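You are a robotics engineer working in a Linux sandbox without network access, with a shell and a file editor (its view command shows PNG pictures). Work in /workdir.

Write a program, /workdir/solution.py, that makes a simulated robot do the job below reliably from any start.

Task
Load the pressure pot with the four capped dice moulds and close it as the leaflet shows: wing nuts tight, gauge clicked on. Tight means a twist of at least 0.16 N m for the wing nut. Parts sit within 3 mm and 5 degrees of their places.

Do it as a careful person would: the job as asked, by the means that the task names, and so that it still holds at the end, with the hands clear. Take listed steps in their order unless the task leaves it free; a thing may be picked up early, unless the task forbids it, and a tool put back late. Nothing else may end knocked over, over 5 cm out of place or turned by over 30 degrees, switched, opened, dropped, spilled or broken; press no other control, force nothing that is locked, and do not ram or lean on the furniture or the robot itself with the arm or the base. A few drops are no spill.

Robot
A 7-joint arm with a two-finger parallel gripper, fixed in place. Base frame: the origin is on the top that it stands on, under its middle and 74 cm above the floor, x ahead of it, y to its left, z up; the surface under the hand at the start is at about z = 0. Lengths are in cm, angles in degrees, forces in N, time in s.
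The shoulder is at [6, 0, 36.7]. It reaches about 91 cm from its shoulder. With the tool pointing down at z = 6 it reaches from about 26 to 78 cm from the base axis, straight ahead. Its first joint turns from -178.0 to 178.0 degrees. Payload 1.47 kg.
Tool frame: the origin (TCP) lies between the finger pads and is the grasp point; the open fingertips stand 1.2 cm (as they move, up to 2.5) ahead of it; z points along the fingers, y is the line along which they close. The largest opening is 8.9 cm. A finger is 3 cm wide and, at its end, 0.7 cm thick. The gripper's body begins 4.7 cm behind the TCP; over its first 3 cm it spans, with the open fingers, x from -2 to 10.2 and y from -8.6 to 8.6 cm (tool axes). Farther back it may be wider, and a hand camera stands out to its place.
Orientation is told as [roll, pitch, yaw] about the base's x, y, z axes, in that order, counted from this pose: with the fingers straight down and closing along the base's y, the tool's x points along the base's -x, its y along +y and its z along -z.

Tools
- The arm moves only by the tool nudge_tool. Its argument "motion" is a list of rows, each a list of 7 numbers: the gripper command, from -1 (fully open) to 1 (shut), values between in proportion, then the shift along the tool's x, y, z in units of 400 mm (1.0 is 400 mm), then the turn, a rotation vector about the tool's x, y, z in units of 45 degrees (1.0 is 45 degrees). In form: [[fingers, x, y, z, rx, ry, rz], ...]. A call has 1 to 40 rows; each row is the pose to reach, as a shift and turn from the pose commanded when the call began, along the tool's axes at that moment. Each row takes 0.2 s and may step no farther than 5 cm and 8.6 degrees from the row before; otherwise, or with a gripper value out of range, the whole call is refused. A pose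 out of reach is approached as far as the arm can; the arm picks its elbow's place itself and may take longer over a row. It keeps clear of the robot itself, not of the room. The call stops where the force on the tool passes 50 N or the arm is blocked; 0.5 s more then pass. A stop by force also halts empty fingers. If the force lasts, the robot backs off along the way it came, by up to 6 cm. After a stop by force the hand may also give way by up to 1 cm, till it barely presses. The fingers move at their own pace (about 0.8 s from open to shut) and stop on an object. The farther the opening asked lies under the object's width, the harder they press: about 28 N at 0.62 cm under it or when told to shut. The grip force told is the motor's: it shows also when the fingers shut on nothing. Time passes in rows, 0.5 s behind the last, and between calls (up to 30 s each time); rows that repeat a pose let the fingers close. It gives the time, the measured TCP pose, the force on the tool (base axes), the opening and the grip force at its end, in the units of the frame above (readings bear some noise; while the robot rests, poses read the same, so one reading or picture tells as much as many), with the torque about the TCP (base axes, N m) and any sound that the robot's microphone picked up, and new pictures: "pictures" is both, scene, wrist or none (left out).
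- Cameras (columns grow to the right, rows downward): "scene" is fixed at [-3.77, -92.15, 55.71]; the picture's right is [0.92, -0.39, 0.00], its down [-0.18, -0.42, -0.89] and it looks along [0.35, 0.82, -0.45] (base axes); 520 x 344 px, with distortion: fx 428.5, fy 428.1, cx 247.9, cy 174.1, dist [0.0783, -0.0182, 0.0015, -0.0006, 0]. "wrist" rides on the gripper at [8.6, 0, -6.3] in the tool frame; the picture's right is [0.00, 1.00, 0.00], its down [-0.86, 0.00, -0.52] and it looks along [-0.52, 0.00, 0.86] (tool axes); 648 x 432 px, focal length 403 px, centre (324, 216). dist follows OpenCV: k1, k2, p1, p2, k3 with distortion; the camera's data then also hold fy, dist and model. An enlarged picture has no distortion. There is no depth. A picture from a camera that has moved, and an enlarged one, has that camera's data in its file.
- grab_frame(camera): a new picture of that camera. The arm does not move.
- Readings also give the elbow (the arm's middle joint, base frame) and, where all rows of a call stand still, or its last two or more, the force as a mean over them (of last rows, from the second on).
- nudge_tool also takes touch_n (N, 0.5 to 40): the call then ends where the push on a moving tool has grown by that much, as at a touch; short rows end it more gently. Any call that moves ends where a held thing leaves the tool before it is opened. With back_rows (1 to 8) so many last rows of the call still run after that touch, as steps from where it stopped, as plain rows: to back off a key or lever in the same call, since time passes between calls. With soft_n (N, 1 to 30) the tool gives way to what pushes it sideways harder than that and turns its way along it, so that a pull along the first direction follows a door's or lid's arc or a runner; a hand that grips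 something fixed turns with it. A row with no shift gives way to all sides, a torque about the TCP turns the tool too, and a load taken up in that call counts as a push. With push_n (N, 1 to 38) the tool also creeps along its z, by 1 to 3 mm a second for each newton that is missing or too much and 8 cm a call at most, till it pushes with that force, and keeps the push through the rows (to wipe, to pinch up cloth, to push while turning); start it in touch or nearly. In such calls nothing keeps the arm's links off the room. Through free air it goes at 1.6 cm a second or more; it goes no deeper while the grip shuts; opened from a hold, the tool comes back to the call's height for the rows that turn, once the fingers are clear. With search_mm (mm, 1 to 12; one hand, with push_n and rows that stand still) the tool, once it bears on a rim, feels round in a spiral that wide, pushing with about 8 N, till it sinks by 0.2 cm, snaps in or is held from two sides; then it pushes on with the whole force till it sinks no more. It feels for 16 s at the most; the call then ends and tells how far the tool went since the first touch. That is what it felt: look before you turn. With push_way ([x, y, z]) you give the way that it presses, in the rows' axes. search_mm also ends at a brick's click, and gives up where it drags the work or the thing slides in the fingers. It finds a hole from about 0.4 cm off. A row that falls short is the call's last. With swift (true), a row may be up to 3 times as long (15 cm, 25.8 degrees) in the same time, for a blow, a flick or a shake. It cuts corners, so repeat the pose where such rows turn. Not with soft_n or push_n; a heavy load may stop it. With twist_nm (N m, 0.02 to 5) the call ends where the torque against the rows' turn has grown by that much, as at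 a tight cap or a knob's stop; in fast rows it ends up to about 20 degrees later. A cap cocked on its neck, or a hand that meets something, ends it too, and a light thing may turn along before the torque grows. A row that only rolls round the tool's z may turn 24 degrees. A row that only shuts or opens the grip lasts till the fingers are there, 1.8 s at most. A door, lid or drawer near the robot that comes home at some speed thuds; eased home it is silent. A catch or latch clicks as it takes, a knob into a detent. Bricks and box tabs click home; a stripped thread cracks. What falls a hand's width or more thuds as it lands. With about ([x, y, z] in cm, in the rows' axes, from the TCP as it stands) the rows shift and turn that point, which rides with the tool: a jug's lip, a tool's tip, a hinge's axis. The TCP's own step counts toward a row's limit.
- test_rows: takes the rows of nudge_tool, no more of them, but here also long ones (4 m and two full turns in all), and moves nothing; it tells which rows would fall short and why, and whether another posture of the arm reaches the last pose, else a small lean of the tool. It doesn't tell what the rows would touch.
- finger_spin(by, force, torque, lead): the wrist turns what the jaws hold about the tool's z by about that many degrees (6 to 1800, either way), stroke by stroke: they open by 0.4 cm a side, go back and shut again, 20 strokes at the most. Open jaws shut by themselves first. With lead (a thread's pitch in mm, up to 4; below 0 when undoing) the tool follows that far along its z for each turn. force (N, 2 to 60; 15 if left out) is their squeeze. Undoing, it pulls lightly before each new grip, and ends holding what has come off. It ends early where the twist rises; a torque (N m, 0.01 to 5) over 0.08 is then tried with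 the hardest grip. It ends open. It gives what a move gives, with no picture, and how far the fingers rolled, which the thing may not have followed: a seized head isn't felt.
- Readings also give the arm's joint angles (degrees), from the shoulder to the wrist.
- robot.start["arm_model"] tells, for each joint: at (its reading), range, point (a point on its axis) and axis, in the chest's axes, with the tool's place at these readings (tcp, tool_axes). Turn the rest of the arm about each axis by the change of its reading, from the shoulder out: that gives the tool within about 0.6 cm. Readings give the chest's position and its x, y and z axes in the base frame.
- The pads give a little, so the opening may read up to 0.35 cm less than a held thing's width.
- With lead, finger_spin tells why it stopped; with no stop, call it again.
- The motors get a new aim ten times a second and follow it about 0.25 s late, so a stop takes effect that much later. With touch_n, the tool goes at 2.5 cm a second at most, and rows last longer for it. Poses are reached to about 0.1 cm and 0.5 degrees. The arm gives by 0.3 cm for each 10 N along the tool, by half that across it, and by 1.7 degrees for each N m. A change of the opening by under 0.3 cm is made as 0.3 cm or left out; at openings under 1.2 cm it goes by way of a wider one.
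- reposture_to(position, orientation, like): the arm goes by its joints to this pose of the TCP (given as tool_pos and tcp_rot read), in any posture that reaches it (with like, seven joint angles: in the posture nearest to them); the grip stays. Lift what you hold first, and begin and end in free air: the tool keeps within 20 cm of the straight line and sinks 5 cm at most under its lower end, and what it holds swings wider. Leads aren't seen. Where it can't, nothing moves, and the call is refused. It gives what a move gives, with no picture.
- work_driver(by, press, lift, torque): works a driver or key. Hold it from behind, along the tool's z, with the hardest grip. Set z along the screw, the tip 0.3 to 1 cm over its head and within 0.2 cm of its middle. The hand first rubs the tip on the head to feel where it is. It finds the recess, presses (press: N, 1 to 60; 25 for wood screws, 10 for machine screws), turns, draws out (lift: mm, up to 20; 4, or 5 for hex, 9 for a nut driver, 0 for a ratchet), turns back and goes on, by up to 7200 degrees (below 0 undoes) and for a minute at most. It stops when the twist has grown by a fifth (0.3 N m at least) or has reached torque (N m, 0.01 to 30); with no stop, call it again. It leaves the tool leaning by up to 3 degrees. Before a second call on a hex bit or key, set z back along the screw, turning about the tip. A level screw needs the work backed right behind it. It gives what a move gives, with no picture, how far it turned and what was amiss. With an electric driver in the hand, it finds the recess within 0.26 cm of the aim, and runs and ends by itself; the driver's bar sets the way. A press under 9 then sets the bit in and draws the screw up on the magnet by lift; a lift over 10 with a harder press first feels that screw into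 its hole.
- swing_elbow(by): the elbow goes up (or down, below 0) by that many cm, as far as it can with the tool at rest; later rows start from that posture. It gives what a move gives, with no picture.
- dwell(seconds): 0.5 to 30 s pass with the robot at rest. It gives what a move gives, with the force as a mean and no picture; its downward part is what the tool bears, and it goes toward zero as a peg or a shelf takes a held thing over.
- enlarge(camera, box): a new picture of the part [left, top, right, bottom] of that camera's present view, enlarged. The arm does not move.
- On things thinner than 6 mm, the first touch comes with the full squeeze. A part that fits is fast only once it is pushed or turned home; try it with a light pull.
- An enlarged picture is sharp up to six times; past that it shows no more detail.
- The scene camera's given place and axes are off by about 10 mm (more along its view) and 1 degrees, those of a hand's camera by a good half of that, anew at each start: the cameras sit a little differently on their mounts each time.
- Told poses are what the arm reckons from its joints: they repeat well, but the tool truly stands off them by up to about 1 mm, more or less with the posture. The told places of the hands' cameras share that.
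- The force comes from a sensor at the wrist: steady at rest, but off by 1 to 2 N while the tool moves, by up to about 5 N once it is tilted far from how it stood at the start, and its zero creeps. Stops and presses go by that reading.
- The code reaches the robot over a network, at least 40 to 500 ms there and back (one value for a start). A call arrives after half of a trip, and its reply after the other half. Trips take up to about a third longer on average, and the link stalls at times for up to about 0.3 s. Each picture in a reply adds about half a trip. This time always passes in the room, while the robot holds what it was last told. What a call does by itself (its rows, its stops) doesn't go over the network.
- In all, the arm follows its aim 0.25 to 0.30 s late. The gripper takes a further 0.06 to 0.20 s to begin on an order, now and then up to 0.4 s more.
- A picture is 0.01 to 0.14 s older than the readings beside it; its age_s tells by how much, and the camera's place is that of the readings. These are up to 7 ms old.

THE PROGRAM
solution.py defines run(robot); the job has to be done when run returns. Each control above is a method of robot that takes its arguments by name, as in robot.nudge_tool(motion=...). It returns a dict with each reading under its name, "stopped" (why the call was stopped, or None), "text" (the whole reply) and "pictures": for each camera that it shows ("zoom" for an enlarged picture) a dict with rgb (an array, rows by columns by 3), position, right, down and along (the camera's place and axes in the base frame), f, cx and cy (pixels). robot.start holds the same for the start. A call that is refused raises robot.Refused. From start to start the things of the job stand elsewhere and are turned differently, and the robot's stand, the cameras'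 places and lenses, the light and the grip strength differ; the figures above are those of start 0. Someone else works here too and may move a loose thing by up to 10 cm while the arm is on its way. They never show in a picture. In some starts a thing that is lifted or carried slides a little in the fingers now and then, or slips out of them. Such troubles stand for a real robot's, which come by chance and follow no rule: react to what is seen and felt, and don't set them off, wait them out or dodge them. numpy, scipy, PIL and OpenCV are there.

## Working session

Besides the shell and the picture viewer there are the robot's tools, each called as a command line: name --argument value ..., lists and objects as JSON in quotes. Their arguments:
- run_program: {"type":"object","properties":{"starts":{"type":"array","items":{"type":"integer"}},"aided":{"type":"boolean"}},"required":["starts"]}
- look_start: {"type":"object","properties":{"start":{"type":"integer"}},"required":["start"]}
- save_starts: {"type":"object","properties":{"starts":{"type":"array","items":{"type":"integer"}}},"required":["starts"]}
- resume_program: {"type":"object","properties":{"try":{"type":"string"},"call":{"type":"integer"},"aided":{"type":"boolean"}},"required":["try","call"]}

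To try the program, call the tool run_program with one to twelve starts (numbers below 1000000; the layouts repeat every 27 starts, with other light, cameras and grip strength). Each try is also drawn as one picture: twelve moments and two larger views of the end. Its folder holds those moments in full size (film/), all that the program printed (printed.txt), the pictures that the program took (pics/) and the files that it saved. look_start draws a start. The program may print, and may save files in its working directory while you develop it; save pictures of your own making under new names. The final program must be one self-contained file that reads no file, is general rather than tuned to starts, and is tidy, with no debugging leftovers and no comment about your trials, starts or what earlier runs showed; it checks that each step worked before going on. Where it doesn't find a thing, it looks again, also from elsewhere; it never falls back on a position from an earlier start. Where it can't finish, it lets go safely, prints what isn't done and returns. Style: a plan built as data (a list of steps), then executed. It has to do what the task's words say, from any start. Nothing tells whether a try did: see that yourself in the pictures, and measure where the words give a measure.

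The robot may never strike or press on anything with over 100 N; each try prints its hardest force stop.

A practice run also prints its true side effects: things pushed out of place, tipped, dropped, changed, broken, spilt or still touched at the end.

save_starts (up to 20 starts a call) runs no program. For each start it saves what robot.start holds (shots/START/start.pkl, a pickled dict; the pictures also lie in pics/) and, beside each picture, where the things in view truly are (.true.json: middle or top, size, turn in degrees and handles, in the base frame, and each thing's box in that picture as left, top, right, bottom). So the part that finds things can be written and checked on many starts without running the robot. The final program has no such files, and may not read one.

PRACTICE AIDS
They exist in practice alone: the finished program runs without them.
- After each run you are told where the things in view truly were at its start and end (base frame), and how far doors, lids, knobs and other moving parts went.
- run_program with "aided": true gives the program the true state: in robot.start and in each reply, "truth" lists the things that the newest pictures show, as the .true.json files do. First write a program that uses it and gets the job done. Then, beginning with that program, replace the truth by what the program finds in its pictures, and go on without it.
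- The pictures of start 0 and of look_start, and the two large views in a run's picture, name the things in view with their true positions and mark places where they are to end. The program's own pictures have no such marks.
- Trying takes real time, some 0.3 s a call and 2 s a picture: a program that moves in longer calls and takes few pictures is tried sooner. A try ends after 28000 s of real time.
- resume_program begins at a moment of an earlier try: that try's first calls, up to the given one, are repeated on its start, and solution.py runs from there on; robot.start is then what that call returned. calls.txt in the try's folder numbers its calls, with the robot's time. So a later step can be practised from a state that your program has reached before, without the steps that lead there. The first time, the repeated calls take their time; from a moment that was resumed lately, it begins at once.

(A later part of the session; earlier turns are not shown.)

```bash
cd /workdir && cat src/e_arm.py src/f_grasp.py
```

```text
# ---------------------------------------------------------------- moving the arm

CAMERA = np.array([8.61, 0.0, -6.3])
HAND_BULK = np.array([(9.3, 0, -7.8, 1), (0, 0, -10, 1), (0, 2.5, -6, 1), (0, -2.5, -6, 1)])
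LOOSE_TOP = 5.5
COLUMN = Thing(Shape("arm's column", [Tube(6.0, 10, 44, at=(6, 0))]), np.eye(4))


def strain(joints):
    """A cost for postures near the joints' ends, with the elbow low or far back, or with the wrist or shoulder in line."""
    room = np.minimum(joints - LIMITS[:, 0], LIMITS[:, 1] - joints) * (1, 1, 1, 3, 1, 1, 0.7)
    cost = (12 / (room + 2)).sum(1) + np.maximum(55 - forward(joints)[1][:, 0, 2], 0) / 25
    for bend, twist in ((5, 4), (1, 2)):
        cost += 0.6 * np.exp(-(joints[:, bend] / 12) ** 2) * np.sin(np.radians(joints[:, twist])) ** 4
    return cost + (np.abs(joints[:, 2]) > 115) + np.maximum(-25 - joints[:, 1], 0) / 25


def link_clearance(joints, things):
    """For each row of joint angles, the least distance from the arm's links to the things and to its shoulder."""
    poses, balls, radii = forward(joints)
    hand = np.concatenate([balls[:, 5:], (HAND_BULK @ poses.transpose(0, 2, 1))[..., :3]], 1)
    housing = SHOULDER + 6 * turns(Z, joints[:, 0])[:, None, :, 1]
    own = [(COLUMN.gap(balls[:, 4:]) - radii[4:]).min(1) + 1, np.linalg.norm(hand - housing, axis=2).min(1) - 13]
    return np.min([(thing.gap(balls) - radii).min(1) for thing in things] + own, axis=0)


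def chains(poses, things):
    """Ways to pass through poses that lie close together without changing posture: costs and joint angles."""
    costs = ways = None
    for pose in poses:
        joints = postures(pose)
        if len(joints):
            joints = joints[link_clearance(joints, things) > 0.3]
        if not len(joints):
            return np.zeros(0), np.zeros((0, len(poses), 7))
        if ways is None:
            costs, ways = strain(joints), joints[:, None]
        else:
            jump = np.abs(joints[:, None] - ways[:, -1]).max(2)
            through = costs + (jump / 30) ** 2
            best = through.argmin(1)
            costs = strain(joints) + through.min(1)
            ways = np.concatenate([ways[best], joints[:, None]], 1)
    order = costs.argsort()
    order = order[np.abs(np.diff(ways[order], axis=1)).max(axis=(1, 2), initial=0) < 50]
    return costs[order] / len(poses), ways[order]


def passage(starts, ends):
    """Costs for going straight from some joint angles to others with a load: the joints' travel and the tool's swing."""
    joints = np.linspace(starts[:, None], ends[None], 7)
    leans = np.degrees(np.arccos(-forward(joints.reshape(-1, 7))[0][:, 2, 2].clip(-1, 1))).reshape(joints.shape[:3])
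    return np.abs(starts[:, None] - ends).max(2) / 150 + (leans.max(0) - leans[[0, -1]].max(0)) / 20


class Router:
    """Finds a way through joint space that keeps clear of the things, and keeps a held thing low and as it stands."""

    def __init__(self, arm, goal, things):
        self.held, self.body, self.random, self.things = arm.held, arm.body(), arm.random, things
        self.ends = np.array([arm.joints, goal])
        self.poses = forward(self.ends)[0]
        self.room = np.array([self._room(pose) for pose in self.poses])
        self.link_room = min(1.0, link_clearance(self.ends, things).min()) - 0.3

    def _room(self, pose):
        points = apply(pose, self.body)
        return clearance(points, self.things + [COLUMN]), points[:, 2].min() - LOOSE_TOP

    def _is_clear(self, pose):
        """Whether the hand has room in a pose: the more, the farther it is from the ends of the way."""
        travel = np.linalg.norm(self.poses[:, :3, 3] - pose[:3, 3], axis=1)
        return (self._room(pose) >= (self.room + 0.2 * travel[:, None] - 0.3).min(0).clip(None, 2.5)).all()

    def _burden(self, poses):
        """How high and how tilted the held thing gets in these poses."""
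        return np.array([poses[:, 2, 3].max(), max(tilt_of(pose @ self.held.pose) for pose in poses)])

    def _leg_cost(self, start, end):
        joints = np.linspace(start, end, 2 + int(np.abs(end - start).max() / 4))
        poses = forward(joints)[0]
        if link_clearance(joints, self.things).min() < self.link_room or not all(map(self._is_clear, self.random.permutation(poses))):
            return np.inf
        cost = np.linalg.norm(np.diff(poses[:, :3, 3], axis=0), axis=1).sum() / 100
        return cost + ((self._burden(poses) - self._burden(self.poses)).clip(0) / (20, 15)).sum() if self.held else cost

    def _station(self, joints, share, height, reach):
        """Joint angles near the given ones, but lifted, at a distance from the shoulder and with a held thing righted."""
        pose, between = forward(joints)[0][0], self.poses[0] + share * (self.poses[1] - self.poses[0])
        out = pose[:2, 3] - SHOULDER[:2]
        position = *SHOULDER[:2] + unit(out) * (reach or np.linalg.norm(out)), max(height, between[2, 3])
        if self.held:
            pose = righting((pose @ self.held.pose)[:3, 2], (between @ self.held.pose)[:3, 2]) @ pose
        near = postures(placed(pose, position))
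        return near[np.argsort(np.linalg.norm(near - joints, axis=1) + 10 * strain(near))[:1]] if len(near) else near

    def _stations(self):
        """Joint angles to go by: some near the straight way, and some at random."""
        (start, goal), stations = self.ends, []
        for share, height, reach in itertools.product(np.linspace(0, 1, 5), (17, 22, 28, 36), (None, 33, 45)):
            stations.append(self._station(start + share * (goal - start), share, height, reach))
        for spread in np.linspace(12, 45, 100):
            share, height, reach = self.random.uniform((0, 15, 25), (1, 30, 50))
            joints = start + share * (goal - start) + self.random.normal((0, -8, 0, -8, 0, 0, 0), spread)
            stations += [joints.clip(LIMITS[:, 0] + 1, LIMITS[:, 1] - 1), self._station(joints, share, height, reach)]
        stations = np.unique(np.vstack(stations), axis=0)
        stations = stations[link_clearance(stations, self.things) > self.link_room]
        return stations[list(map(self._is_clear, forward(stations)[0]))]

    def way(self):
        """The stations of the way, the goal last; or None."""
        if self._leg_cost(*self.ends) < (0.5 if self.held else np.inf):
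            return self.ends[1:]
        stations = np.vstack([self.ends, self._stations()])
        spans = np.abs(stations[:, None] - stations).max(2) / 100 + 0.05
        home = spans[1] + [self._leg_cost(station, self.ends[1]) for station in stations]
        hope = (1.5 * spans + home)[:, 2:].min(1, initial=np.inf)
        heap, reached, patience = [(0.0, 0.0, True, [0])], set(), 3000
        while heap:
            bound, cost, tried, way = heapq.heappop(heap)
            if way[-1] in reached or bound == np.inf or not tried and patience < 0:
                continue
            if not tried:
                extra, patience = self._leg_cost(*stations[way[-2:]]), patience - 1
                heapq.heappush(heap, (bound + extra, cost + extra, True, way))
                if cost + extra + home[way[-1]] < 6:
                    patience = min(patience, 400)
            elif way[-1] == 1:
                return stations[way[1:]]
            else:
                reached.add(way[-1])
                heapq.heappush(heap, (cost + home[way[-1]], 0.0, True, way + [1]))
                for index, span in enumerate(spans[way[-1], 2:], 2):
                    heapq.heappush(heap, (cost + span + hope[index], cost + span, False, way + [index]))
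        return None


class Arm:
    """The robot's controls, in terms of poses."""

    def __init__(self, robot):
        self.robot = robot
        self.mount = np.eye(4)
        self.held = self.width = None
        self.asked = FULL_OPEN
        self.random = np.random.default_rng(0)
        self.rest()
        self.free = self.pose[:3, 3]
        self.offsets = deque(maxlen=20)
        self.frame = self.view()
        self.camera = inverse(self.pose) @ self.frame.told

    def _read(self, reply):
        self.reply = reply
        attitude = Rotation.from_euler("xyz", reply["tcp_rot"], degrees=True).as_matrix()
        self.pose = shift(*reply["tool_pos"])
        self.pose[:3, :3] = attitude @ DOWN[:3, :3]
        self.joints = np.array(reply["joint angles"], float)
        self.opening = reply["gripper_width"]
        self.force = np.array(reply.get("mean force") or reply["contact_force"], float)
        if self.held and (self.opening < self.width - 0.3 or "left the tool" in (reply["stopped"] or "")):
            load, self.held = self.load, None
            raise Slip(load)
        return reply

    @property
    def load(self):
        """The held thing in the base frame."""
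        return Thing(self.held.shape, self.pose @ self.held.pose)

    def rest(self, seconds=0.5):
        return self._read(self.robot.dwell(seconds=seconds))

    def rows(self, goal, step=4.0, swing=8.0):
        change = inverse(self.pose) @ goal
        offset, angles = change[:3, 3], turn_vector(change)
        count = int(np.clip(np.ceil(max(np.linalg.norm(offset) / step, np.linalg.norm(angles) / swing)), 1, 36))
        return [self.row(offset * k / count, angles * k / count) for k in range(1, count + 1)]

    def row(self, offset=(0, 0, 0), angles=(0, 0, 0)):
        fingers = np.clip(1 - 2 * self.asked / FULL_OPEN, -1, 1)
        return [float(value) for value in (fingers, *np.divide(offset, 40), *np.divide(angles, 45))]

    def run(self, rows, **options):
        return self._read(self.robot.nudge_tool(motion=rows, pictures="none", **options))

    def move(self, goal, step=4.0, **options):
        rows = self.rows(goal, step)
        return self.run(rows, **options)

    def settle(self, goal, tries=3):
        """Moves to a pose close by and takes up what the arm falls short."""
        for _ in range(tries):
            change = inverse(self.pose) @ goal
            if np.linalg.norm(change[:3, 3]) < 0.065 and np.linalg.norm(turn_vector(change)) < 0.3:
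                break
            self.move(goal, 1.5)

    def lean(self, depth=0.0):
        """Goes down a little and gives the force at rest there."""
        self.run([self.row(-depth * self.pose[2, :3])] * 4)
        return self.force

    def withdraw(self):
        """Goes straight back to where the tool last was in free air."""
        if np.linalg.norm(self.free - self.pose[:3, 3]) > 0.5:
            self.move(placed(self.pose, self.free), 2.0, touch_n=15)

    def roll(self, angle, step, sink=0.0, **options):
        """Turns the tool about its own axis; gives the angle that it went."""
        before, shares = self.pose, np.linspace(0, 1, int(np.ceil(angle / step)) + 1)[1:]
        self.run([self.row(share * sink * Z, share * angle * Z) for share in shares], **options)
        return wrap(bearing((inverse(before) @ self.pose)[:3, 0]) - 90) + 90

    def twist(self):
        """The torque that resists a turn about the tool's axis."""
        return -float(self.pose[:3, 2] @ self.reply["torque"])

    def can_move(self, *goals):
        return not self.robot.test_rows(motion=[self.rows(goal, 400, 720)[0] for goal in goals]).get("would fall short")

    def fingers(self, opening):
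        self.asked = float(np.clip(opening, 0, FULL_OPEN))
        return self.run([self.row()] * 3)

    def _view(self, picture):
        """A view whose place agrees with the readings of the tool, which differ a little from the camera's."""
        view = View(picture, hand_at(self.pose, self.opening), self.mount)
        self.offsets.append(view.told[:3, 3] - apply(self.pose, CAMERA))
        view.told[:3, 3] -= np.mean(self.offsets, axis=0)
        return view

    def view(self):
        return self._view(self.robot.grab_frame(camera="wrist")["pictures"]["wrist"])

    def close_up(self, points, margin=0.8):
        """A view enlarged round some points."""
        view = self.frame
        view.told = self.pose @ self.camera
        pixels = view.project(points)
        low, high = pixels.min(0), pixels.max(0)
        size = (high - low + 2 * margin * view.scale(np.mean(points, 0))) / view.size
        size = np.clip(size.max(), 1 / 5, 1) * view.size
        if size[0] > 0.85 * view.size[0]:
            return self.view()
        corner = ((low + high - size) / 2).clip(0, view.size - size)
        reply = self.robot.enlarge(camera="wrist", box=[int(value) for value in (*corner, *corner + size)])
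        return self._view(reply["pictures"]["zoom"])

    def body(self):
        """Points on the hand and on what it holds, in the tool frame."""
        points = hand_at(self.pose, max(self.opening, self.asked)).shape.skin[::3]
        return np.vstack([points, apply(self.held.pose, self.held.shape.skin)]) if self.held else points

    def _stride(self, start, end):
        """Goes straight through joint space, in halves if need be and by rows close to the robot; says whether it got there."""
        span = np.abs(end - start).max()
        if span < (35 if self.held else 70):
            pose = forward(end)[0][0]
            angles = Rotation.from_matrix(pose[:3, :3] @ DOWN[:3, :3].T).as_euler("xyz", degrees=True)
            try:
                reply = self.robot.reposture_to(position=pose[:3, 3].tolist(), orientation=angles.tolist(), like=end.tolist())
                return not self._read(reply)["stopped"]
            except self.robot.Refused:
                log("   from", self.joints.round(), self.pose[:3, 3], "to", end.round(), pose[:3, 3])  # DEV
                if span < 8:
                    return self.can_move(pose) and not self.move(pose, 2.0, touch_n=10)["stopped"]
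        return self._stride(start, (start + end) / 2) and self._stride((start + end) / 2, end)

    def travel(self, goal, things):
        """Goes to these joint angles through free air; says whether it got there."""
        way = Router(self, goal, things).way()
        try:
            arrived = way is not None and all(self._stride(*leg) for leg in zip([self.joints, *way], way))
        finally:
            self.free = self.pose[:3, 3]
        log("  travel", arrived, way is not None and len(way), self.joints.round().astype(int).tolist(), self.pose[:3, 3].round().astype(int).tolist()) if self.held or not arrived else 0  # DEV
        self.rest()
        return arrived

    def go(self, poses, things, then=None):
        """Travels to the first pose, in a posture from which it can go on straight through the others.

        Where the chains of a later way with a load are given, the posture is to suit one of them too.
        """
        costs, ways = chains(poses, things)
        if not len(ways):
            return False
        costs += passage(self.joints[None], ways[:, 0])[0] if self.held else np.abs(ways[:, 0] - self.joints).max(1) / 150
        if then and len(then[0]):
            costs += (passage(ways[:, 0], then[1][:60:3, 0]) + then[0][:60:3]).min(1)
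        for _ in range(4):
            joints = ways[costs.argmin(), 0]
            if self.travel(joints, things) and (len(poses) == 1 or self.can_move(*poses[1:])):
                return True
            costs[np.abs(ways[:, 0] - joints).max(1) < 20] += 2
        return False

    def aim(self, point, distance, heading, lean):
        """The tool's pose in which the camera looks at a point, along a heading and leaning from straight down."""
        camera = self.camera @ self.mount
        attitude = turn(Z, heading) @ turn(Y, angle_between(camera[:3, 2], Z) - lean) @ DOWN
        return placed(attitude, point - attitude[:3, :3] @ (camera[:3, 3] + distance * camera[:3, 2]))



# ---------------------------------------------------------------- choosing grasps

@dataclass(frozen=True)
class Grip:
    """A way to take a thing: across a width, on an upright band (on its axis or aside), from some of its sides.

    With a skew, the two pads meet it so far to either side of the band, and the fingertips sweep the ground.
    """
    width: float
    low: float
    high: float
    sides: tuple = tuple(range(0, 360, 15))
    aside: float = 0.0
    skew: float = 0.0


HUB = Grip(2 * HUB_RADIUS, 0.05, HUB_TOP - 0.05, (0, 180))
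GRIPS = {
    CARRIER: [Grip(1.8, 4.85, 6.3)],
    MOULD: [Grip(4.0, 0.1, 2.95)],
    CAP: [Grip(4.0, CAP_PLUG, 1.65)],
    COVER: [Grip(2 * BLOCK_HALF, 0.8, BLOCK_TOP - 0.05, (0, 180))],
    NUT: [HUB, Grip(4.0, 1.3, 2.15, (90, 270)), Grip(3.95, 1.5, 2.15, (72, 108, 252, 288), skew=0.55),
          *(Grip(0.38, 1.0, 2.1, (0, 180), aside) for aside in (-1.5, 1.5))],
    GAUGE: [Grip(4.4, 1.95, 3.65)],
}
RELEASE, WING_ROOM, SHOVE = 0.9, 3.4, 8.0


@dataclass(eq=False)
class Hold:
    """The tool's pose on a thing that is turned so that the jaws close along its y axis."""
    grip: Grip
    pose: np.ndarray
    cost: float = 0.0


@dataclass(eq=False)
class Place:
    """A pose for a held thing, turned as in a Hold by its side (None if any side will do).

    The hand comes down to it from the height of its rise, and must be able to turn it by its twist.
    """
    pose: np.ndarray
    rise: float
    side: float = None
    twist: float = 0.0
    cost: float = 0.0

    def suits(self, side, period):
        return self.side is None or abs(wrap(side - self.side, period)) < 8

    def poses(self, hold):
        """The tool's poses above the place, at it, and turned on by its twist."""
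        turned = [self.pose @ turn(Z, -angle) @ hold.pose for angle in np.arange(0, self.twist + 1, 29.8)]
        return [shift(z=self.rise) @ turned[0], shift(z=self.rise / 2) @ turned[0], *turned]


@lru_cache
def holds(shape, grip):
    """All the poses in which the pads cover enough of the grip's band; those that cover more cost less."""
    length, tip = grip.high - grip.low, tip_reach(grip.width)
    band = np.outer(np.linspace(grip.low, grip.high, 40), Z) + grip.aside * X
    bands = [band - grip.skew * X, band + grip.skew * X]
    wider = apply(turn(Z, -grip.sides[0]), shape.skin)
    wider = wider[np.abs(wider[:, 1]) > grip.width / 2 + 0.05] if grip.aside else wider[:0]
    heights = np.arange(max(grip.low + 0.05, grip.high - 2.1), grip.high, max(0.15, length / 12))
    found = []
    for lean in sorted({*range(-180, 180, 10), -15, -5, 5, 15}):
        spots = [(0, 0)] + [(0, 1.0), (-1.1, 0.2), (1.1, 0.2)] * (abs(lean) > 20)
        spots = [(aside, depth) for aside in (-0.8, 0, 0.8) for depth in (0.62, 0.7)] if grip.skew else spots
        for height, (aside, depth) in itertools.product(heights[::1 + (abs(lean) > 20 and length > 1)], spots):
            pose = shift(grip.aside, 0, height) @ turn(Y, lean) @ DOWN @ shift(aside, 0, depth - tip)
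            x, _, z = apply(inverse(pose), bands).T
            covered = length * np.mean((np.abs(x) < 1.4) & (z < tip) & (z > tip - 3.5), 0).min()
            x, _, beyond = apply(inverse(pose), wider).T
            if covered > 0.55 and (z > tip - 3).all() and ((np.abs(x) > 1.7) | (beyond > tip + 0.2)).all():
                cost = 2.5 * (1 / min(covered, 2) - 1 / min(length, 2)) + abs(wrap(lean, 180)) / 60 + 0.2 * abs(aside)
                found.append(Hold(grip, pose, cost))
    return found


def crowding(pose, opening, things):
    """A cost for the hand's nearness to things; endless if it would touch one."""
    shape = hand_at(pose, opening).shape
    near = gaps(apply(pose, shape.skin), things, 0.035 * (tip_reach(opening) - shape.skin[:, 2]), 1.3)
    return np.inf if near.min() < 0.08 else float(np.maximum(0.2 / near - 0.25, 0).sum())


def reach_cost(poses, things):
    return max(chains(poses, things)[0].min(initial=np.inf) - 1.3, 0) / 2


def cheapest(options):
    """A choice of about the least total cost. Each gives its costs one by one, so that poor ones are dropped early."""
    heap = [(0.0, index, *option) for index, option in enumerate(options)]
    while heap:
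        total, index, choice, costs = heapq.heappop(heap)
        cost = next(costs, None)
        if cost is None:
            return choice
        if cost < np.inf:
            heapq.heappush(heap, (total + cost - 0.15, index, choice, costs))
    return None


@dataclass(eq=False)
class Grasp:
    """A hold from a side of a thing, with the jaws' opening on the way in and the way back out."""
    hold: Hold
    side: float
    opening: float = 0.0
    way: np.ndarray = None

    def poses(self, thing):
        """The tool's poses above the thing and on it."""
        at = thing.pose @ turn(Z, self.side) @ self.hold.pose
        return [shift(*self.way) @ at, shift(*self.way / 2) @ at, at]


class GraspPlanner:
    """Weighs the ways to take one thing and to put it somewhere, among the others."""

    def __init__(self, thing, others, rise):
        self.thing, self.others, self.rise = thing, others, rise
        self.solid = others + [COLUMN]
        for name in ("_shut_cost", "_way_in", "_pick_reach", "_put_room", "_put_reach"):
            setattr(self, name, lru_cache(None)(getattr(self, name)))

    def _tool(self, hold, side):
        return self.thing.pose @ turn(Z, side) @ hold.pose

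    def _shut_cost(self, hold, side):
        at = self._tool(hold, side)
        return crowding(at, hold.grip.width, self.solid) + angle_between(-at[:3, 2], Z) / 90 + 2 * abs(at[2, 1])

    def _way_in(self, hold, side):
        at, options = self._tool(hold, side), []
        for way, spare in itertools.product((Z, unit(0.15 * Z - at[:3, 2])), (2.0, 0.9)):
            grasp = Grasp(hold, side, hold.grip.width + spare, way * self.rise)
            cost = max(crowding(pose, grasp.opening, self.solid + [self.thing]) for pose in grasp.poses(self.thing))
            if clearance(self.thing.skin + grasp.way, self.others) > 0.3:
                options.append((cost / 2, grasp))
            if cost < 0.1 + self._shut_cost(hold, side):
                break
        return min(options, key=lambda option: option[0], default=(np.inf, None))

    def _pick_reach(self, hold, side):
        return reach_cost(self._way_in(hold, side)[1].poses(self.thing)[::2], self.others)

    def _put_room(self, hold, place):
        poses = place.poses(hold)[2:]
        cost = 0.0
        for pose, spare in itertools.product(poses, (WING_ROOM if place.twist else RELEASE, 0)):
            cost = max(cost, crowding(pose, hold.grip.width + spare, self.solid))
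            if cost == np.inf:
                return cost
        eye = apply(shift(z=1.5) @ poses[0], CAMERA)
        seat = apply(place.pose, self.thing.shape.skin * (1, 1, 0) + (0, 0, 1))
        return cost + 2 * np.any([other.hides(seat, eye) for other in self.others if other.shape is POT], 0).mean()

    def _put_reach(self, hold, place):
        return reach_cost(place.poses(hold), self.others)

    def _costs(self, hold, side, place):
        yield hold.cost + place.cost
        yield self._shut_cost(hold, side)
        yield self._put_room(hold, place)
        yield self._way_in(hold, side)[0]
        yield self._put_reach(hold, place)
        yield self._pick_reach(hold, side)

    def grasp(self, places, grips, lean=180, shunned=()):
        """The best grasp from which the thing can go to one of the places, and that place; or None."""
        options = []
        for hold in (hold for grip in grips for hold in holds(self.thing.shape, grip) if angle_between(-hold.pose[:3, 2], Z) < lean):
            reachable = [place for place in places if (place.pose @ hold.pose)[2, 2] < -0.3]
            for side in hold.grip.sides:
                at = self._tool(hold, side)
                if at[2, 2] < -0.3 and all(np.abs(at - pose)[:3, :3].max() > 0.25 or apart(at, pose) > 1 for pose in shunned):
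                    options += [((hold, side, place), self._costs(hold, side, place))
                                for place in reachable if place.suits(side, self.thing.shape.period or 15)]
        choice = cheapest(options)
        return choice and (self._way_in(*choice[:2])[1], choice[2])

    def place(self, hold, places):
        """The best of the places for a thing that is already held, or None."""
        def costs(place):
            yield place.cost + self._put_room(hold, place)
            yield self._put_reach(hold, place)
        return cheapest([(place, costs(place)) for place in places])

    def _shove_costs(self, way, poses):
        thing = self.thing
        yield max(12 - min(other.gap(thing.middle + way + 7 * Z) for other in self.others if other.bounds[1][2] > 2), 0)
        yield 0 if all(clearance(thing.skin + share * way + 0.3 * Z, self.others) > -0.15 for share in (0.3, 0.6, 1)) else np.inf
        yield angle_between(-poses[0][:3, 2], Z) / 45
        for pose, things in zip(poses, [self.solid + [thing]] * 3 + [self.solid] * 3):
            yield crowding(pose, 0, things) / 3
        yield reach_cost(poses, self.others)

    def shove(self, frame):
        """The shut hand's poses that push the thing toward open room, along a direction of a frame; or None."""
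        thing, skin, options = self.thing, hand_shape(0.0).skin, []
        levels = thing.skin[:, 2].min() + 0.35, thing.middle[2] - 0.2
        for spin, lean in itertools.product(range(0, 360, 30), range(-60, 61, 15)):
            attitude = placed(frame, 0) @ turn(Z, spin) @ turn(Y, lean) @ DOWN
            points = apply(attitude, skin)
            tip = np.r_[points[points[:, 2] < points[:, 2].min() + 0.8, :2].mean(0), points[:, 2].min()]
            for heading, up, level in itertools.product(range(0, 360, 30), (Z, -attitude[:3, 2]), levels):
                way = (frame @ turn(Z, heading))[:3, 0]
                behind = thing.middle - way * (((thing.middle - thing.skin) @ way).max() + 2)
                start = placed(attitude, np.r_[behind[:2], level] - tip)
                offsets = self.rise * up, self.rise / 2 * up, 0 * up, SHOVE / 2 * way, SHOVE * way, SHOVE * way + self.rise * up
                poses = [shift(*offset) @ start for offset in offsets]
                options.append((poses, self._shove_costs((SHOVE - 1) * way, poses)))
        return cheapest(options)
```

```bash
cd /workdir && cat src/a_head.py src/c_kin.py src/d_fit.py src/DEBUG.py x3.py; cat t44.py t45.py t24.py
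```

```text
"""Loads the pressure pot with its four capped dice moulds and closes it as the leaflet shows.

Lengths are in cm and angles in degrees; a pose is a 4 x 4 matrix in the base frame.
Things are found by fitting the edges of their shapes to pictures from the wrist camera.
"""
import copy
import heapq
import itertools
from collections import deque
from contextlib import suppress
from dataclasses import dataclass, field, replace
from functools import cached_property, lru_cache

import cv2
import numpy as np
from numpy.lib.stride_tricks import sliding_window_view
from scipy.spatial import ConvexHull
from scipy.spatial.transform import Rotation

X, Y, Z = np.eye(3)


class Trouble(Exception):
    """A step did not work out."""


class Slip(Trouble):
    """The held thing has left the fingers; it was last where the load says."""

    def __init__(self, load):
        super().__init__("it has slipped out of the fingers")
        self.load = load


# ---------------------------------------------------------------- poses

def shift(x=0.0, y=0.0, z=0.0):
    pose = np.eye(4)
    pose[:3, 3] = x, y, z
    return pose


def turn(axis, angle):
    pose = np.eye(4)
    pose[:3, :3] = cv2.Rodrigues(np.radians(angle) * np.asarray(axis, float))[0]
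    return pose


def placed(pose, position):
    pose = pose.copy()
    pose[:3, 3] = position
    return pose


def inverse(pose):
    return np.linalg.inv(pose)


def apply(pose, points):
    return np.asarray(points, float) @ pose[:3, :3].T + pose[:3, 3]


def unit(vector):
    return vector / np.maximum(np.linalg.norm(vector, axis=-1, keepdims=True), 1e-9)


def wrap(angle, period=360.0):
    return (angle + period / 2) % period - period / 2


def bearing(vector):
    return float(np.degrees(np.arctan2(vector[1], vector[0])))


def angle_between(a, b):
    return float(np.degrees(np.arccos(np.clip(unit(a) @ unit(b), -1, 1))))


def tilt_of(pose):
    return angle_between(pose[:3, 2], Z)


def turn_vector(pose):
    return Rotation.from_matrix(pose[:3, :3]).as_rotvec(degrees=True)


def righting(axis, toward=Z):
    """The shortest turn that brings one direction to another."""
    about = np.cross(axis, toward)
    return turn(unit(about) if np.linalg.norm(about) > 1e-6 else X, angle_between(axis, toward))


def upright(pose):
    return placed(righting(pose[:3, 2]) @ pose, pose[:3, 3])


def apart(a, b):
    """The level distance between two poses."""
    return float(np.linalg.norm(a[:2, 3] - b[:2, 3]))


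DOWN = turn(Y, 180)


# ---------------------------------------------------------------- the arm's kinematics

SHOULDER = np.array([6.0, 0.0, 36.7])
UPPER_ARM = np.array([5.25, 0.0, 29.3])
FOREARM = np.array([7.75, 0.0, -34.25])
WRIST = np.array([7.6, 0.0, -24.68])
LIMITS = np.array([(-175, 175), (-116, 118), (-175, 175), (-3, 181), (-175, 175), (-95, 178), (-175, 175)], float)
FLANGE = np.diag([1.0, -1.0, -1.0])


def turns(axis, angles):
    return Rotation.from_rotvec(np.outer(angles, axis), degrees=True).as_matrix()


def forward(joints):
    """The tool's poses for rows of joint angles, and balls (middles, radii) that cover the arm's links."""
    q = np.atleast_2d(joints).T
    upper = turns(Z, q[0]) @ turns(Y, q[1]) @ turns(Z, q[2])
    fore = upper @ turns(Y, q[3] - 180)
    hand = fore @ turns(Z, -q[4]) @ turns(Y, q[5])
    elbow = SHOULDER + upper @ UPPER_ARM
    wrist = elbow + fore @ FOREARM
    poses = np.tile(np.eye(4), (q.shape[1], 1, 1))
    poses[:, :3, :3] = hand @ turns(Z, -q[6]) @ FLANGE
    poses[:, :3, 3] = wrist + hand @ WRIST
    balls = [elbow] + [wrist + fore[:, :, 2] * up for up in (24, 16, 8, 0)]
    balls += [wrist + hand @ np.array([7.6, 0, z]) for z in (0, -7.5)]
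    return poses, np.stack(balls, 1), np.array([7.0, 5.5, 6.0, 6.5, 6.0, 5.0, 4.5])


def postures(pose, step=3.0):
    """All the joint angles that give this pose of the tool, in steps of the last joint."""
    last = np.arange(-174, 174.1, step)
    hand = pose[:3, :3] @ FLANGE @ turns(Z, last)
    line = pose[:3, 3] - hand @ WRIST - SHOULDER
    upper_length, fore_length = np.linalg.norm(UPPER_ARM), np.linalg.norm(FOREARM)
    cosine = ((line * line).sum(1) - upper_length ** 2 - fore_length ** 2) / (2 * upper_length * fore_length)
    near = np.abs(cosine) < 1
    if not near.any():
        return np.zeros((0, 7))
    last, hand, line = last[near], hand[near], unit(line[near])
    bend = np.degrees(np.arccos(cosine[near])) - bearing(FOREARM[::-2]) + bearing(UPPER_ARM[::-2])
    fold = turns(Y, bend)
    own = unit(UPPER_ARM + fold @ FOREARM)
    side, across = unit(np.cross(Z, line)), np.broadcast_to(Y, own.shape)
    flat = np.stack([line, side, np.cross(line, side)], -1) @ np.stack([own, across, np.cross(own, across)], 1)
    fore, hinge = (flat @ fold)[:, :, 2], hand[:, :, 1]
    c = (fore * line).sum(1) * (line * hinge).sum(1)
    a, b = (fore * hinge).sum(1) - c, (np.cross(line, fore) * hinge).sum(1)
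    ratio = -c / np.maximum(np.hypot(a, b), 1e-9)
    found = []
    for branch in (1, -1):
        swivel = np.arctan2(b, a) + branch * np.arccos(ratio.clip(-1, 1))
        upper = Rotation.from_rotvec(line * swivel[:, None]).as_matrix() @ flat
        rest = (upper @ fold).transpose(0, 2, 1) @ hand
        fifth = np.degrees(np.arctan2(rest[:, 0, 1], rest[:, 1, 1]))
        sixth = np.degrees(np.arctan2(-rest[:, 2, 0], rest[:, 2, 2]))
        for sign in (1, -1):
            first = np.degrees(np.arctan2(sign * upper[:, 1, 2], sign * upper[:, 0, 2]))
            second = sign * np.degrees(np.arccos(upper[:, 2, 2].clip(-1, 1)))
            third = np.degrees(np.arctan2(sign * upper[:, 2, 1], -sign * upper[:, 2, 0]))
            found.append(np.stack([first, second, third, bend + 180, fifth, sixth, last], 1)[np.abs(ratio) < 1])
    found = np.vstack(found)
    return found[((found > LIMITS[:, 0] + 1) & (found < LIMITS[:, 1] - 1)).all(1)]


# ---------------------------------------------------------------- fitting shapes to pictures

SLIDE = 36


class View:
    """A picture from the wrist camera. The mount is the camera's true pose within its told pose."""

    def __init__(self, picture, hand, mount):
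        self.rgb = np.ascontiguousarray(picture["rgb"])
        self.told = np.eye(4)
        self.told[:3] = np.transpose([picture[key] for key in ("right", "down", "along", "position")])
        self.told[:3, :3] = Rotation.from_matrix(self.told[:3, :3]).as_matrix()
        self.focal, self.centre = picture["f"], np.array([picture["cx"], picture["cy"]]) - 0.5
        self.size = np.array(self.rgb.shape[1::-1])
        self.hand, self.mount = hand, mount
        self._maps = {}

    @property
    def camera(self):
        return self.told @ self.mount

    @property
    def eye(self):
        return self.camera[:3, 3]

    def from_hand(self):
        """The same view, told in the tool frame."""
        view = copy.copy(self)
        view.told, view.hand = inverse(self.hand.pose) @ self.told, replace(self.hand, pose=np.eye(4))
        return view

    def project(self, points):
        local = apply(inverse(self.camera), points)
        return self.centre + self.focal * local[..., :2] / np.maximum(local[..., 2:], 1e-3)

    def ray(self, pixels):
        flat = (np.asarray(pixels, float) - self.centre) / self.focal
        return np.concatenate([flat, np.ones_like(flat[..., :1])], -1) @ self.camera[:3, :3].T

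    def at_height(self, pixels, z):
        ray = self.ray(pixels)
        return self.eye + ray * (z - self.eye[2]) / np.minimum(ray[..., 2:], -1e-3)

    def scale(self, point):
        """Pixels per cm at a point."""
        return self.focal / max(apply(inverse(self.camera), point)[2], 1.0)

    def within(self, pixels, margin=3):
        return ((pixels > margin) & (pixels < self.size - 1 - margin)).all(-1)

    @cached_property
    def slopes(self):
        """The colour gradients along the columns and rows, in sixteenths of the picture's grain."""
        smooth = cv2.GaussianBlur(np.sqrt(self.rgb.astype(np.float32) + 16), (0, 0), 1.0)
        slopes = [cv2.Sobel(smooth, cv2.CV_32F, *order) for order in ((1, 0), (0, 1))]
        grain = np.median(np.linalg.norm(slopes[0][::3, ::3], axis=2)) + 0.12
        return [np.rint(16 / grain * slope).astype(np.int16) for slope in slopes]

    def edge_maps(self, shrink):
        """For each of eight directions, how much (up to 255) each pixel of a shrunk picture looks like an edge across it."""
        if shrink not in self._maps:
            gx, gy = (cv2.GaussianBlur(slope.astype(np.float32), (0, 0), 0.7) / 13 for slope in self.slopes)
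            xx, xy, yy = (np.einsum("ijk,ijk->ij", *pair) for pair in ((gx, gx), (gx, gy), (gy, gy)))
            strength, direction = np.hypot(xx - yy, 2 * xy), np.arctan2(2 * xy, xx - yy)
            reach, maps = np.ones((shrink | 1, shrink | 1), np.uint8), []
            for k in range(8):
                match = 255 * strength / (strength + 16) * np.maximum(np.cos(direction - k * np.pi / 4), 0) ** 2
                maps.append(cv2.GaussianBlur(cv2.dilate(match.astype(np.uint8), reach), (0, 0), 0.4 * shrink)[::shrink, ::shrink])
            self._maps[shrink] = np.pad(maps, ((0, 0), (SLIDE, SLIDE + 1), (SLIDE, SLIDE + 1)))
        return self._maps[shrink]

    def edges(self, thing, blockers):
        """The thing's edge points that show: their places, their pixels, and the normals and tints there."""
        points, ways, tints = thing.shape.edges(apply(inverse(thing.pose), self.eye))
        points, ways = apply(thing.pose, points), ways @ thing.pose[:3, :3].T
        pixels = self.project(points)
        keep = self.within(pixels)
        for other in blockers:
            if other is not thing and keep.any() and self._in_line(other, thing):
                keep[keep] = ~other.hides(points[keep], self.eye)
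        along = unit(self.project(points + 0.01 * ways) - pixels)
        return points[keep], pixels[keep], along[keep, ::-1] * (1, -1), tints[keep]

    def _in_line(self, other, thing):
        line = thing.middle - self.eye
        nearest = self.eye + line * np.clip((other.middle - self.eye) @ line / (line @ line), 0, 1)
        return np.linalg.norm(other.middle - nearest) < other.shape.radius + thing.shape.radius

    def seek(self, pixels, normals, tints, reach):
        """How far along each normal the best edge lies, and how clear it is."""
        offsets = np.linspace(-reach, reach, 2 * int(np.ceil(min(reach, 9) * 2)) + 1)
        tangents = normals[:, ::-1] * (-1, 1)
        across, along = 0, 0
        for aside in (-1.5, 0, 1.5):
            grid = ((pixels + aside * tangents)[:, None] + offsets[:, None] * normals[:, None]).astype(np.float32)
            gx, gy = (cv2.remap(slope, grid, None, cv2.INTER_LINEAR) / 16 for slope in self.slopes)
            across = across + (gx * normals[:, :1, None] + gy * normals[:, 1:, None]) / 3
            along = along + (gx * tangents[:, :1, None] + gy * tangents[:, 1:, None]) / 3
        strength = np.linalg.norm(across, axis=2)
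        pure = np.maximum(strength - 1.2 * np.linalg.norm(along, axis=2), 0)
        clear = pure ** 2 / (pure ** 2 + 6) * ((across * tints[:, None]).sum(2) >= 0)
        peak = np.zeros(strength.shape, bool)
        peak[:, 1:-1] = (strength[:, 1:-1] >= strength[:, :-2]) & (strength[:, 1:-1] > strength[:, 2:])
        merit = peak * clear * strength ** 0.25 * np.exp(-(offsets / reach) ** 2)
        rows, best = np.arange(len(pixels)), merit.argmax(1).clip(1, len(offsets) - 2)
        before, top, after = (strength[rows, best + k] for k in (-1, 0, 1))
        part = (0.5 * (after - before) / np.maximum(2 * top - before - after, 1e-6)).clip(-0.5, 0.5)
        return offsets[best] + part * (offsets[1] - offsets[0]), (clear * peak)[rows, best]

    def sweep(self, pixels, normals, scale, span):
        """Slides an outline over the picture, up to span cm: how well it fits at best, and by what shift."""
        shrink = max(1, int(round(0.09 * scale)))
        pad = min(int(np.ceil(span * scale / shrink)), SLIDE)
        windows = sliding_window_view(self.edge_maps(shrink), (2 * pad + 1,) * 2, (1, 2))
        cells = np.round(pixels / shrink).astype(int) + SLIDE - pad
        bins = np.round(np.arctan2(normals[:, 1], normals[:, 0]) * 8 / np.pi).astype(int) % 8
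        fits = windows[bins, cells[:, 1], cells[:, 0]].sum(0, np.int32) / (255 * len(pixels))
        row, column = np.unravel_index(fits.argmax(), fits.shape)
        return float(fits[row, column]), shrink * (np.array([column, row]) - pad)


FREE = (3, 3, 3, 40, 40, 40)
STANDING = (3, 3, 0.005, 0.01, 0.01, 40)
FINE = (0.25, 0.18, 0.12, 0.08, 0.06, 0.06)


def refine(thing, views, blockers=(), leeway=FREE, reaches=FINE, mount=False):
    """Pulls the thing's pose (and the camera's mount, if asked) onto the edges in the views.

    The leeway says how far it may shift along and turn about the base's axes. Each reach is one round; in the
    long ones the outline slides as a whole. Sets the thing's score: the share of its edges that were found.
    """
    stiffness = 1 / np.r_[leeway[:3], np.radians(leeway[3:]), np.array([0.6] * 3 + [0.012] * 3) * (mount or 1e-6)] ** 2
    moved, thing.score = np.zeros(12), 0.0
    for reach in reaches:
        rows, misses, weights, found, total = [], [], [], 0.0, 0
        for view in views:
            points, pixels, normals, tints = view.edges(thing, [*blockers, view.hand])
            if len(points) < 10:
                continue
            scale = view.scale(thing.middle)
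            if reach > 0.45:
                fit, slide = view.sweep(pixels, normals, scale, reach)
                offsets, clear = normals @ slide, np.full(len(points), fit)
                found += clear.sum()
            else:
                offsets, clear = view.seek(pixels, normals, tints, max(reach * scale, 2.5))
                found += (clear * np.exp(-(offsets / max(1.5, 0.05 * scale)) ** 2)).sum()
            local = apply(inverse(view.camera), points)
            pull = np.c_[normals, -(normals * local[:, :2]).sum(1) / local[:, 2]] * view.focal / local[:, 2:] / scale
            push = pull @ view.camera[:3, :3].T
            rows.append(np.c_[push, np.cross(points - thing.middle, push), -pull, -np.cross(local, pull)])
            misses.append(offsets / scale)
            weights.append(clear / (0.03 + 0.5 / scale) ** 2 / max(1, len(points) / 60))
            total += len(points)
        if not rows:
            break
        rows, misses, weights = np.vstack(rows), np.concatenate(misses), np.concatenate(weights)
        if reach > 0.45:
            rows[:, 3:6], weights = 0, weights / 100
        step = np.zeros(12)
        for _ in range(4):
            trust = weights / (1 + ((misses - rows @ step) / (0.4 * reach)) ** 2)
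            step = np.linalg.solve(rows.T @ (rows * trust[:, None]) + np.diag(stiffness),
                                   rows.T @ (trust * misses) - stiffness * moved)
        moved += step
        middle = thing.middle
        thing.pose = shift(*middle + step[:3]) @ turn(step[3:6], np.degrees(1)) @ shift(*-middle) @ thing.pose
        if mount:
            views[0].mount[:] = views[0].mount @ placed(turn(step[9:], np.degrees(1)), step[6:9])
        thing.score = found / total
    return thing


def locate(shape, views, middle, attitudes, blockers=(), span=1.0, leeway=FREE, tries=3):
    """The best fit of a shape whose middle is near a point and whose attitude is near one of those given."""
    things = [Thing(shape, placed(attitude, middle - attitude[:3, :3] @ shape.middle)) for attitude in attitudes]
    for thing in things:
        refine(thing, views, blockers if len(things) < 40 else [], leeway, [span])
    things.sort(key=lambda thing: -thing.score)
    return max((refine(thing, views, blockers, leeway) for thing in things[:tries]), key=lambda thing: thing.score)


@lru_cache
def attitudes(shape, tilts):
    """Attitudes with these tilts, close enough together for a fit to find any between them."""
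    step = {NUT: 20, POT: 6, COVER: 10, CARRIER: 15, GAUGE: 360}.get(shape, 30)
    spins = range(0, int(shape.period), step) if shape.period else [0]
    return [turn(Z, heading) @ turn(Y, tilt) @ turn(Z, spin) for tilt in tilts for spin in spins
            for heading in np.linspace(0, 360, max(1, int(360 / min(step, 30) * np.sin(np.radians(tilt)))), endpoint=False)]


import pickle, time
_T0 = time.time()
_TRUTH = []
_CALLS = [0]
_ALL = {}
_NAMES = {'mould carrier': CARRIER, 'dice mould': MOULD, 'mould cap': CAP, 'pot cover': COVER, 'wing nut': NUT, 'pressure gauge': GAUGE, 'pressure pot': POT}
_LOG = open('log.txt', 'w') if __name__ != 'lib' else None
def _fmt(x):
    if isinstance(x, np.ndarray): return '[' + ' '.join(f'{v:.2f}' for v in x.ravel()) + ']'
    if isinstance(x, float): return f'{x:.2f}'
    return str(x)
def log(*a):
    print(f"#{_CALLS[0]} {time.time()-_T0:.0f}s", *map(_fmt, a), file=_LOG, flush=True)
def truth(thing):
    c = [t for t in _TRUTH if _NAMES.get(t['name']) is thing.shape]
    if not c: return ()
    t = min(c, key=lambda t: np.linalg.norm(thing.middle - t['centre']))
    return ('| err', thing.middle - t['centre'], 'tilt', t['tilt'], 'yawerr', float(wrap(bearing(thing.pose[:3, 0]) - t['yaw'], thing.shape.period or 1e-9)))
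class Spy:
    def __init__(self, robot): self._r = robot; self.start = robot.start; self.Refused = robot.Refused
    def __getattr__(self, name):
        def call(**k):
            _CALLS[0] += 1
            try: r = getattr(self._r, name)(**k)
            except self.Refused as e:
                log('REFUSED', name, str(e)[:200]); raise
            if name in ('grab_frame', 'enlarge') and 'truth' in r: _TRUTH[:] = r['truth']; _ALL.update({(t['name'], *np.round(t['centre'])): t for t in r['truth']})
            if r.get('stopped') and 'as much as was asked' not in r['stopped']: log('STOPPED', name, r['stopped'])
            if r.get('would fall short'): log('SHORT', str(r['would fall short'])[:300])
            for line in r.get('text', '').split('\n'):
                if 'sound' in line.lower() or 'heard' in line.lower(): log('SOUND', line[:200])
            return r
        return call
_FIXED = dict(POT=POT, CARRIER=CARRIER, MOULD=MOULD, CAP=CAP, COVER=COVER, NUT=NUT, GAUGE=GAUGE, TABLE=TABLE, STAND=STAND)
def _enc(o):
    for k, v in _FIXED.items():
        if o is v: return ('@', k)
    if isinstance(o, (Thing, Shape, Tube, Hull, Wall)): return ('#', type(o).__name__, {k: _enc(v) for k, v in o.__dict__.items()})
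    if isinstance(o, dict): return {k: _enc(v) for k, v in o.items()}
    if isinstance(o, list): return [_enc(v) for v in o]
    if isinstance(o, tuple): return tuple(_enc(v) for v in o)
    return o
def _dec(o):
    if isinstance(o, tuple) and o and isinstance(o[0], str) and o[0] == '@': return _FIXED[o[1]]
    if isinstance(o, tuple) and o and isinstance(o[0], str) and o[0] == '#':
        x = object.__new__(globals()[o[1]]); x.__dict__.update(_dec(o[2])); return x
    if isinstance(o, dict): return {k: _dec(v) for k, v in o.items()}
    if isinstance(o, list): return [_dec(v) for v in o]
    if isinstance(o, tuple): return tuple(_dec(v) for v in o)
    return o
def dump(job, name):
    log('STATE', name, 'clock', job.arm.reply['clock'])
    pickle.dump(_enc(dict(mount=job.arm.mount, asked=job.arm.asked, held=job.arm.held, clock=job.arm.reply['clock'], bench={k: v for k, v in job.bench.__dict__.items() if k not in ('arm', 'needed')})), open(f'state_{name}.pkl', 'wb'))
def restore(job, path):
    s = _dec(pickle.load(open(path, 'rb'))); job.arm.mount[:] = s['mount']; job.arm.asked = s['asked']; job.arm.held = s['held']; job.bench.__dict__.update(s["bench"]); job.bench.board = job.bench.room[2]

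_run, _do = run, Job.do
def _logged(job, step):
    log('=====', step.name)
    ok = _do(job, step)
    dump(job, step.name.replace(' ', ''))
    return ok
Job.do = _logged
def run(robot):
    _run(Spy(robot))
    import resource; log('END cpu', time.process_time(), 'MB', resource.getrusage(resource.RUSAGE_SELF).ru_maxrss // 1024)
from t40 import *
s,b=state('031_start26','wingnut3'); h=Hand(None,b)
job=object.__new__(Job); job.bench=b; job.hand=h; step=PLAN[-2]
for yaw in range(0,180,30):
    nut=Thing(NUT,shift(16.7,6.2,1)@turn(Z,yaw)); b.loose=[nut]
    t0=time.time(); pl=h.planner(nut); print(yaw,'direct',bool(pl.grasp(job.seats(step),GRIPS[NUT][:1],1)),end=' '); r=pl.grasp(h.spots(nut),GRIPS[NUT]); show(h,pl,r,t0)
    if not r:
        t0=time.time(); p=pl.shove(b.board.pose); print('   shove',p and ((p[4]-p[2])[:3,3].round(1),round(180-tilt_of(p[2]))),round(time.time()-t0,1))
from t40 import *
s,b=state('032_start8','wingnut4'); h=Hand(None,b)
nut=[t for t in b.loose if t.shape is NUT and abs(t.middle[0]+3.9)<.5][0]; print(nut.middle,bearing(nut.pose[:3,0]),[(t.shape.name,t.middle.round(1)) for t in b.things()])
pl=h.planner(nut)
for grip in GRIPS[NUT]:
    res=[]
    for hold in holds(NUT,grip):
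        for side in grip.sides:
            at=pl._tool(hold,side)
            if at[2,2]>-0.3: continue
            sh=hand_shape(round(grip.width,1)); pts=apply(at,sh.skin); sl=0.035*(tip_reach(grip.width)-sh.skin[:,2])
            g=[(float((t.gap(pts)-sl).min()),t.shape.name) for t in pl.solid]
            res.append((min(g),side,round(angle_between(-at[:3,2],Z)*np.sign(at[2,0])),hold))
    res.sort(key=lambda r:-r[0][0]); print(grip.width,grip.aside)
    for r in res[:4]: print('  ',r[:3],pl._way_in(r[3],r[1])[0], pl._pick_reach(r[3],r[1]) if pl._way_in(r[3],r[1])[1] else None)
from off import *
import lib
def state(run,name):
    s=lib._dec(pickle.load(open(f'/workdir/runs/{run}/state_{name}.pkl','rb')))
    class A: pass
    arm=A(); arm.mount=s['mount']; b=Bench(arm,{}); b.__dict__.update(s["bench"]); b.board=b.room[2]; return s,b
if __name__=='__main__':
  for run,name in (('027_start7','wingnut4'),('027_start2','wingnut4'),('027_start2','wingnut3'),('027_start6','cap4')):
    try: s,b=state(run,name)
    except Exception as e: print(run,name,e); continue
    for t in b.loose: print(run,name,t.shape.name,t.middle,'tilt',round(tilt_of(t.pose)),'x',t.pose[:3,0],'y',t.pose[:3,1],'z',t.pose[:3,2],'low',t.skin[:,2].min().round(2),t.doubt)
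```

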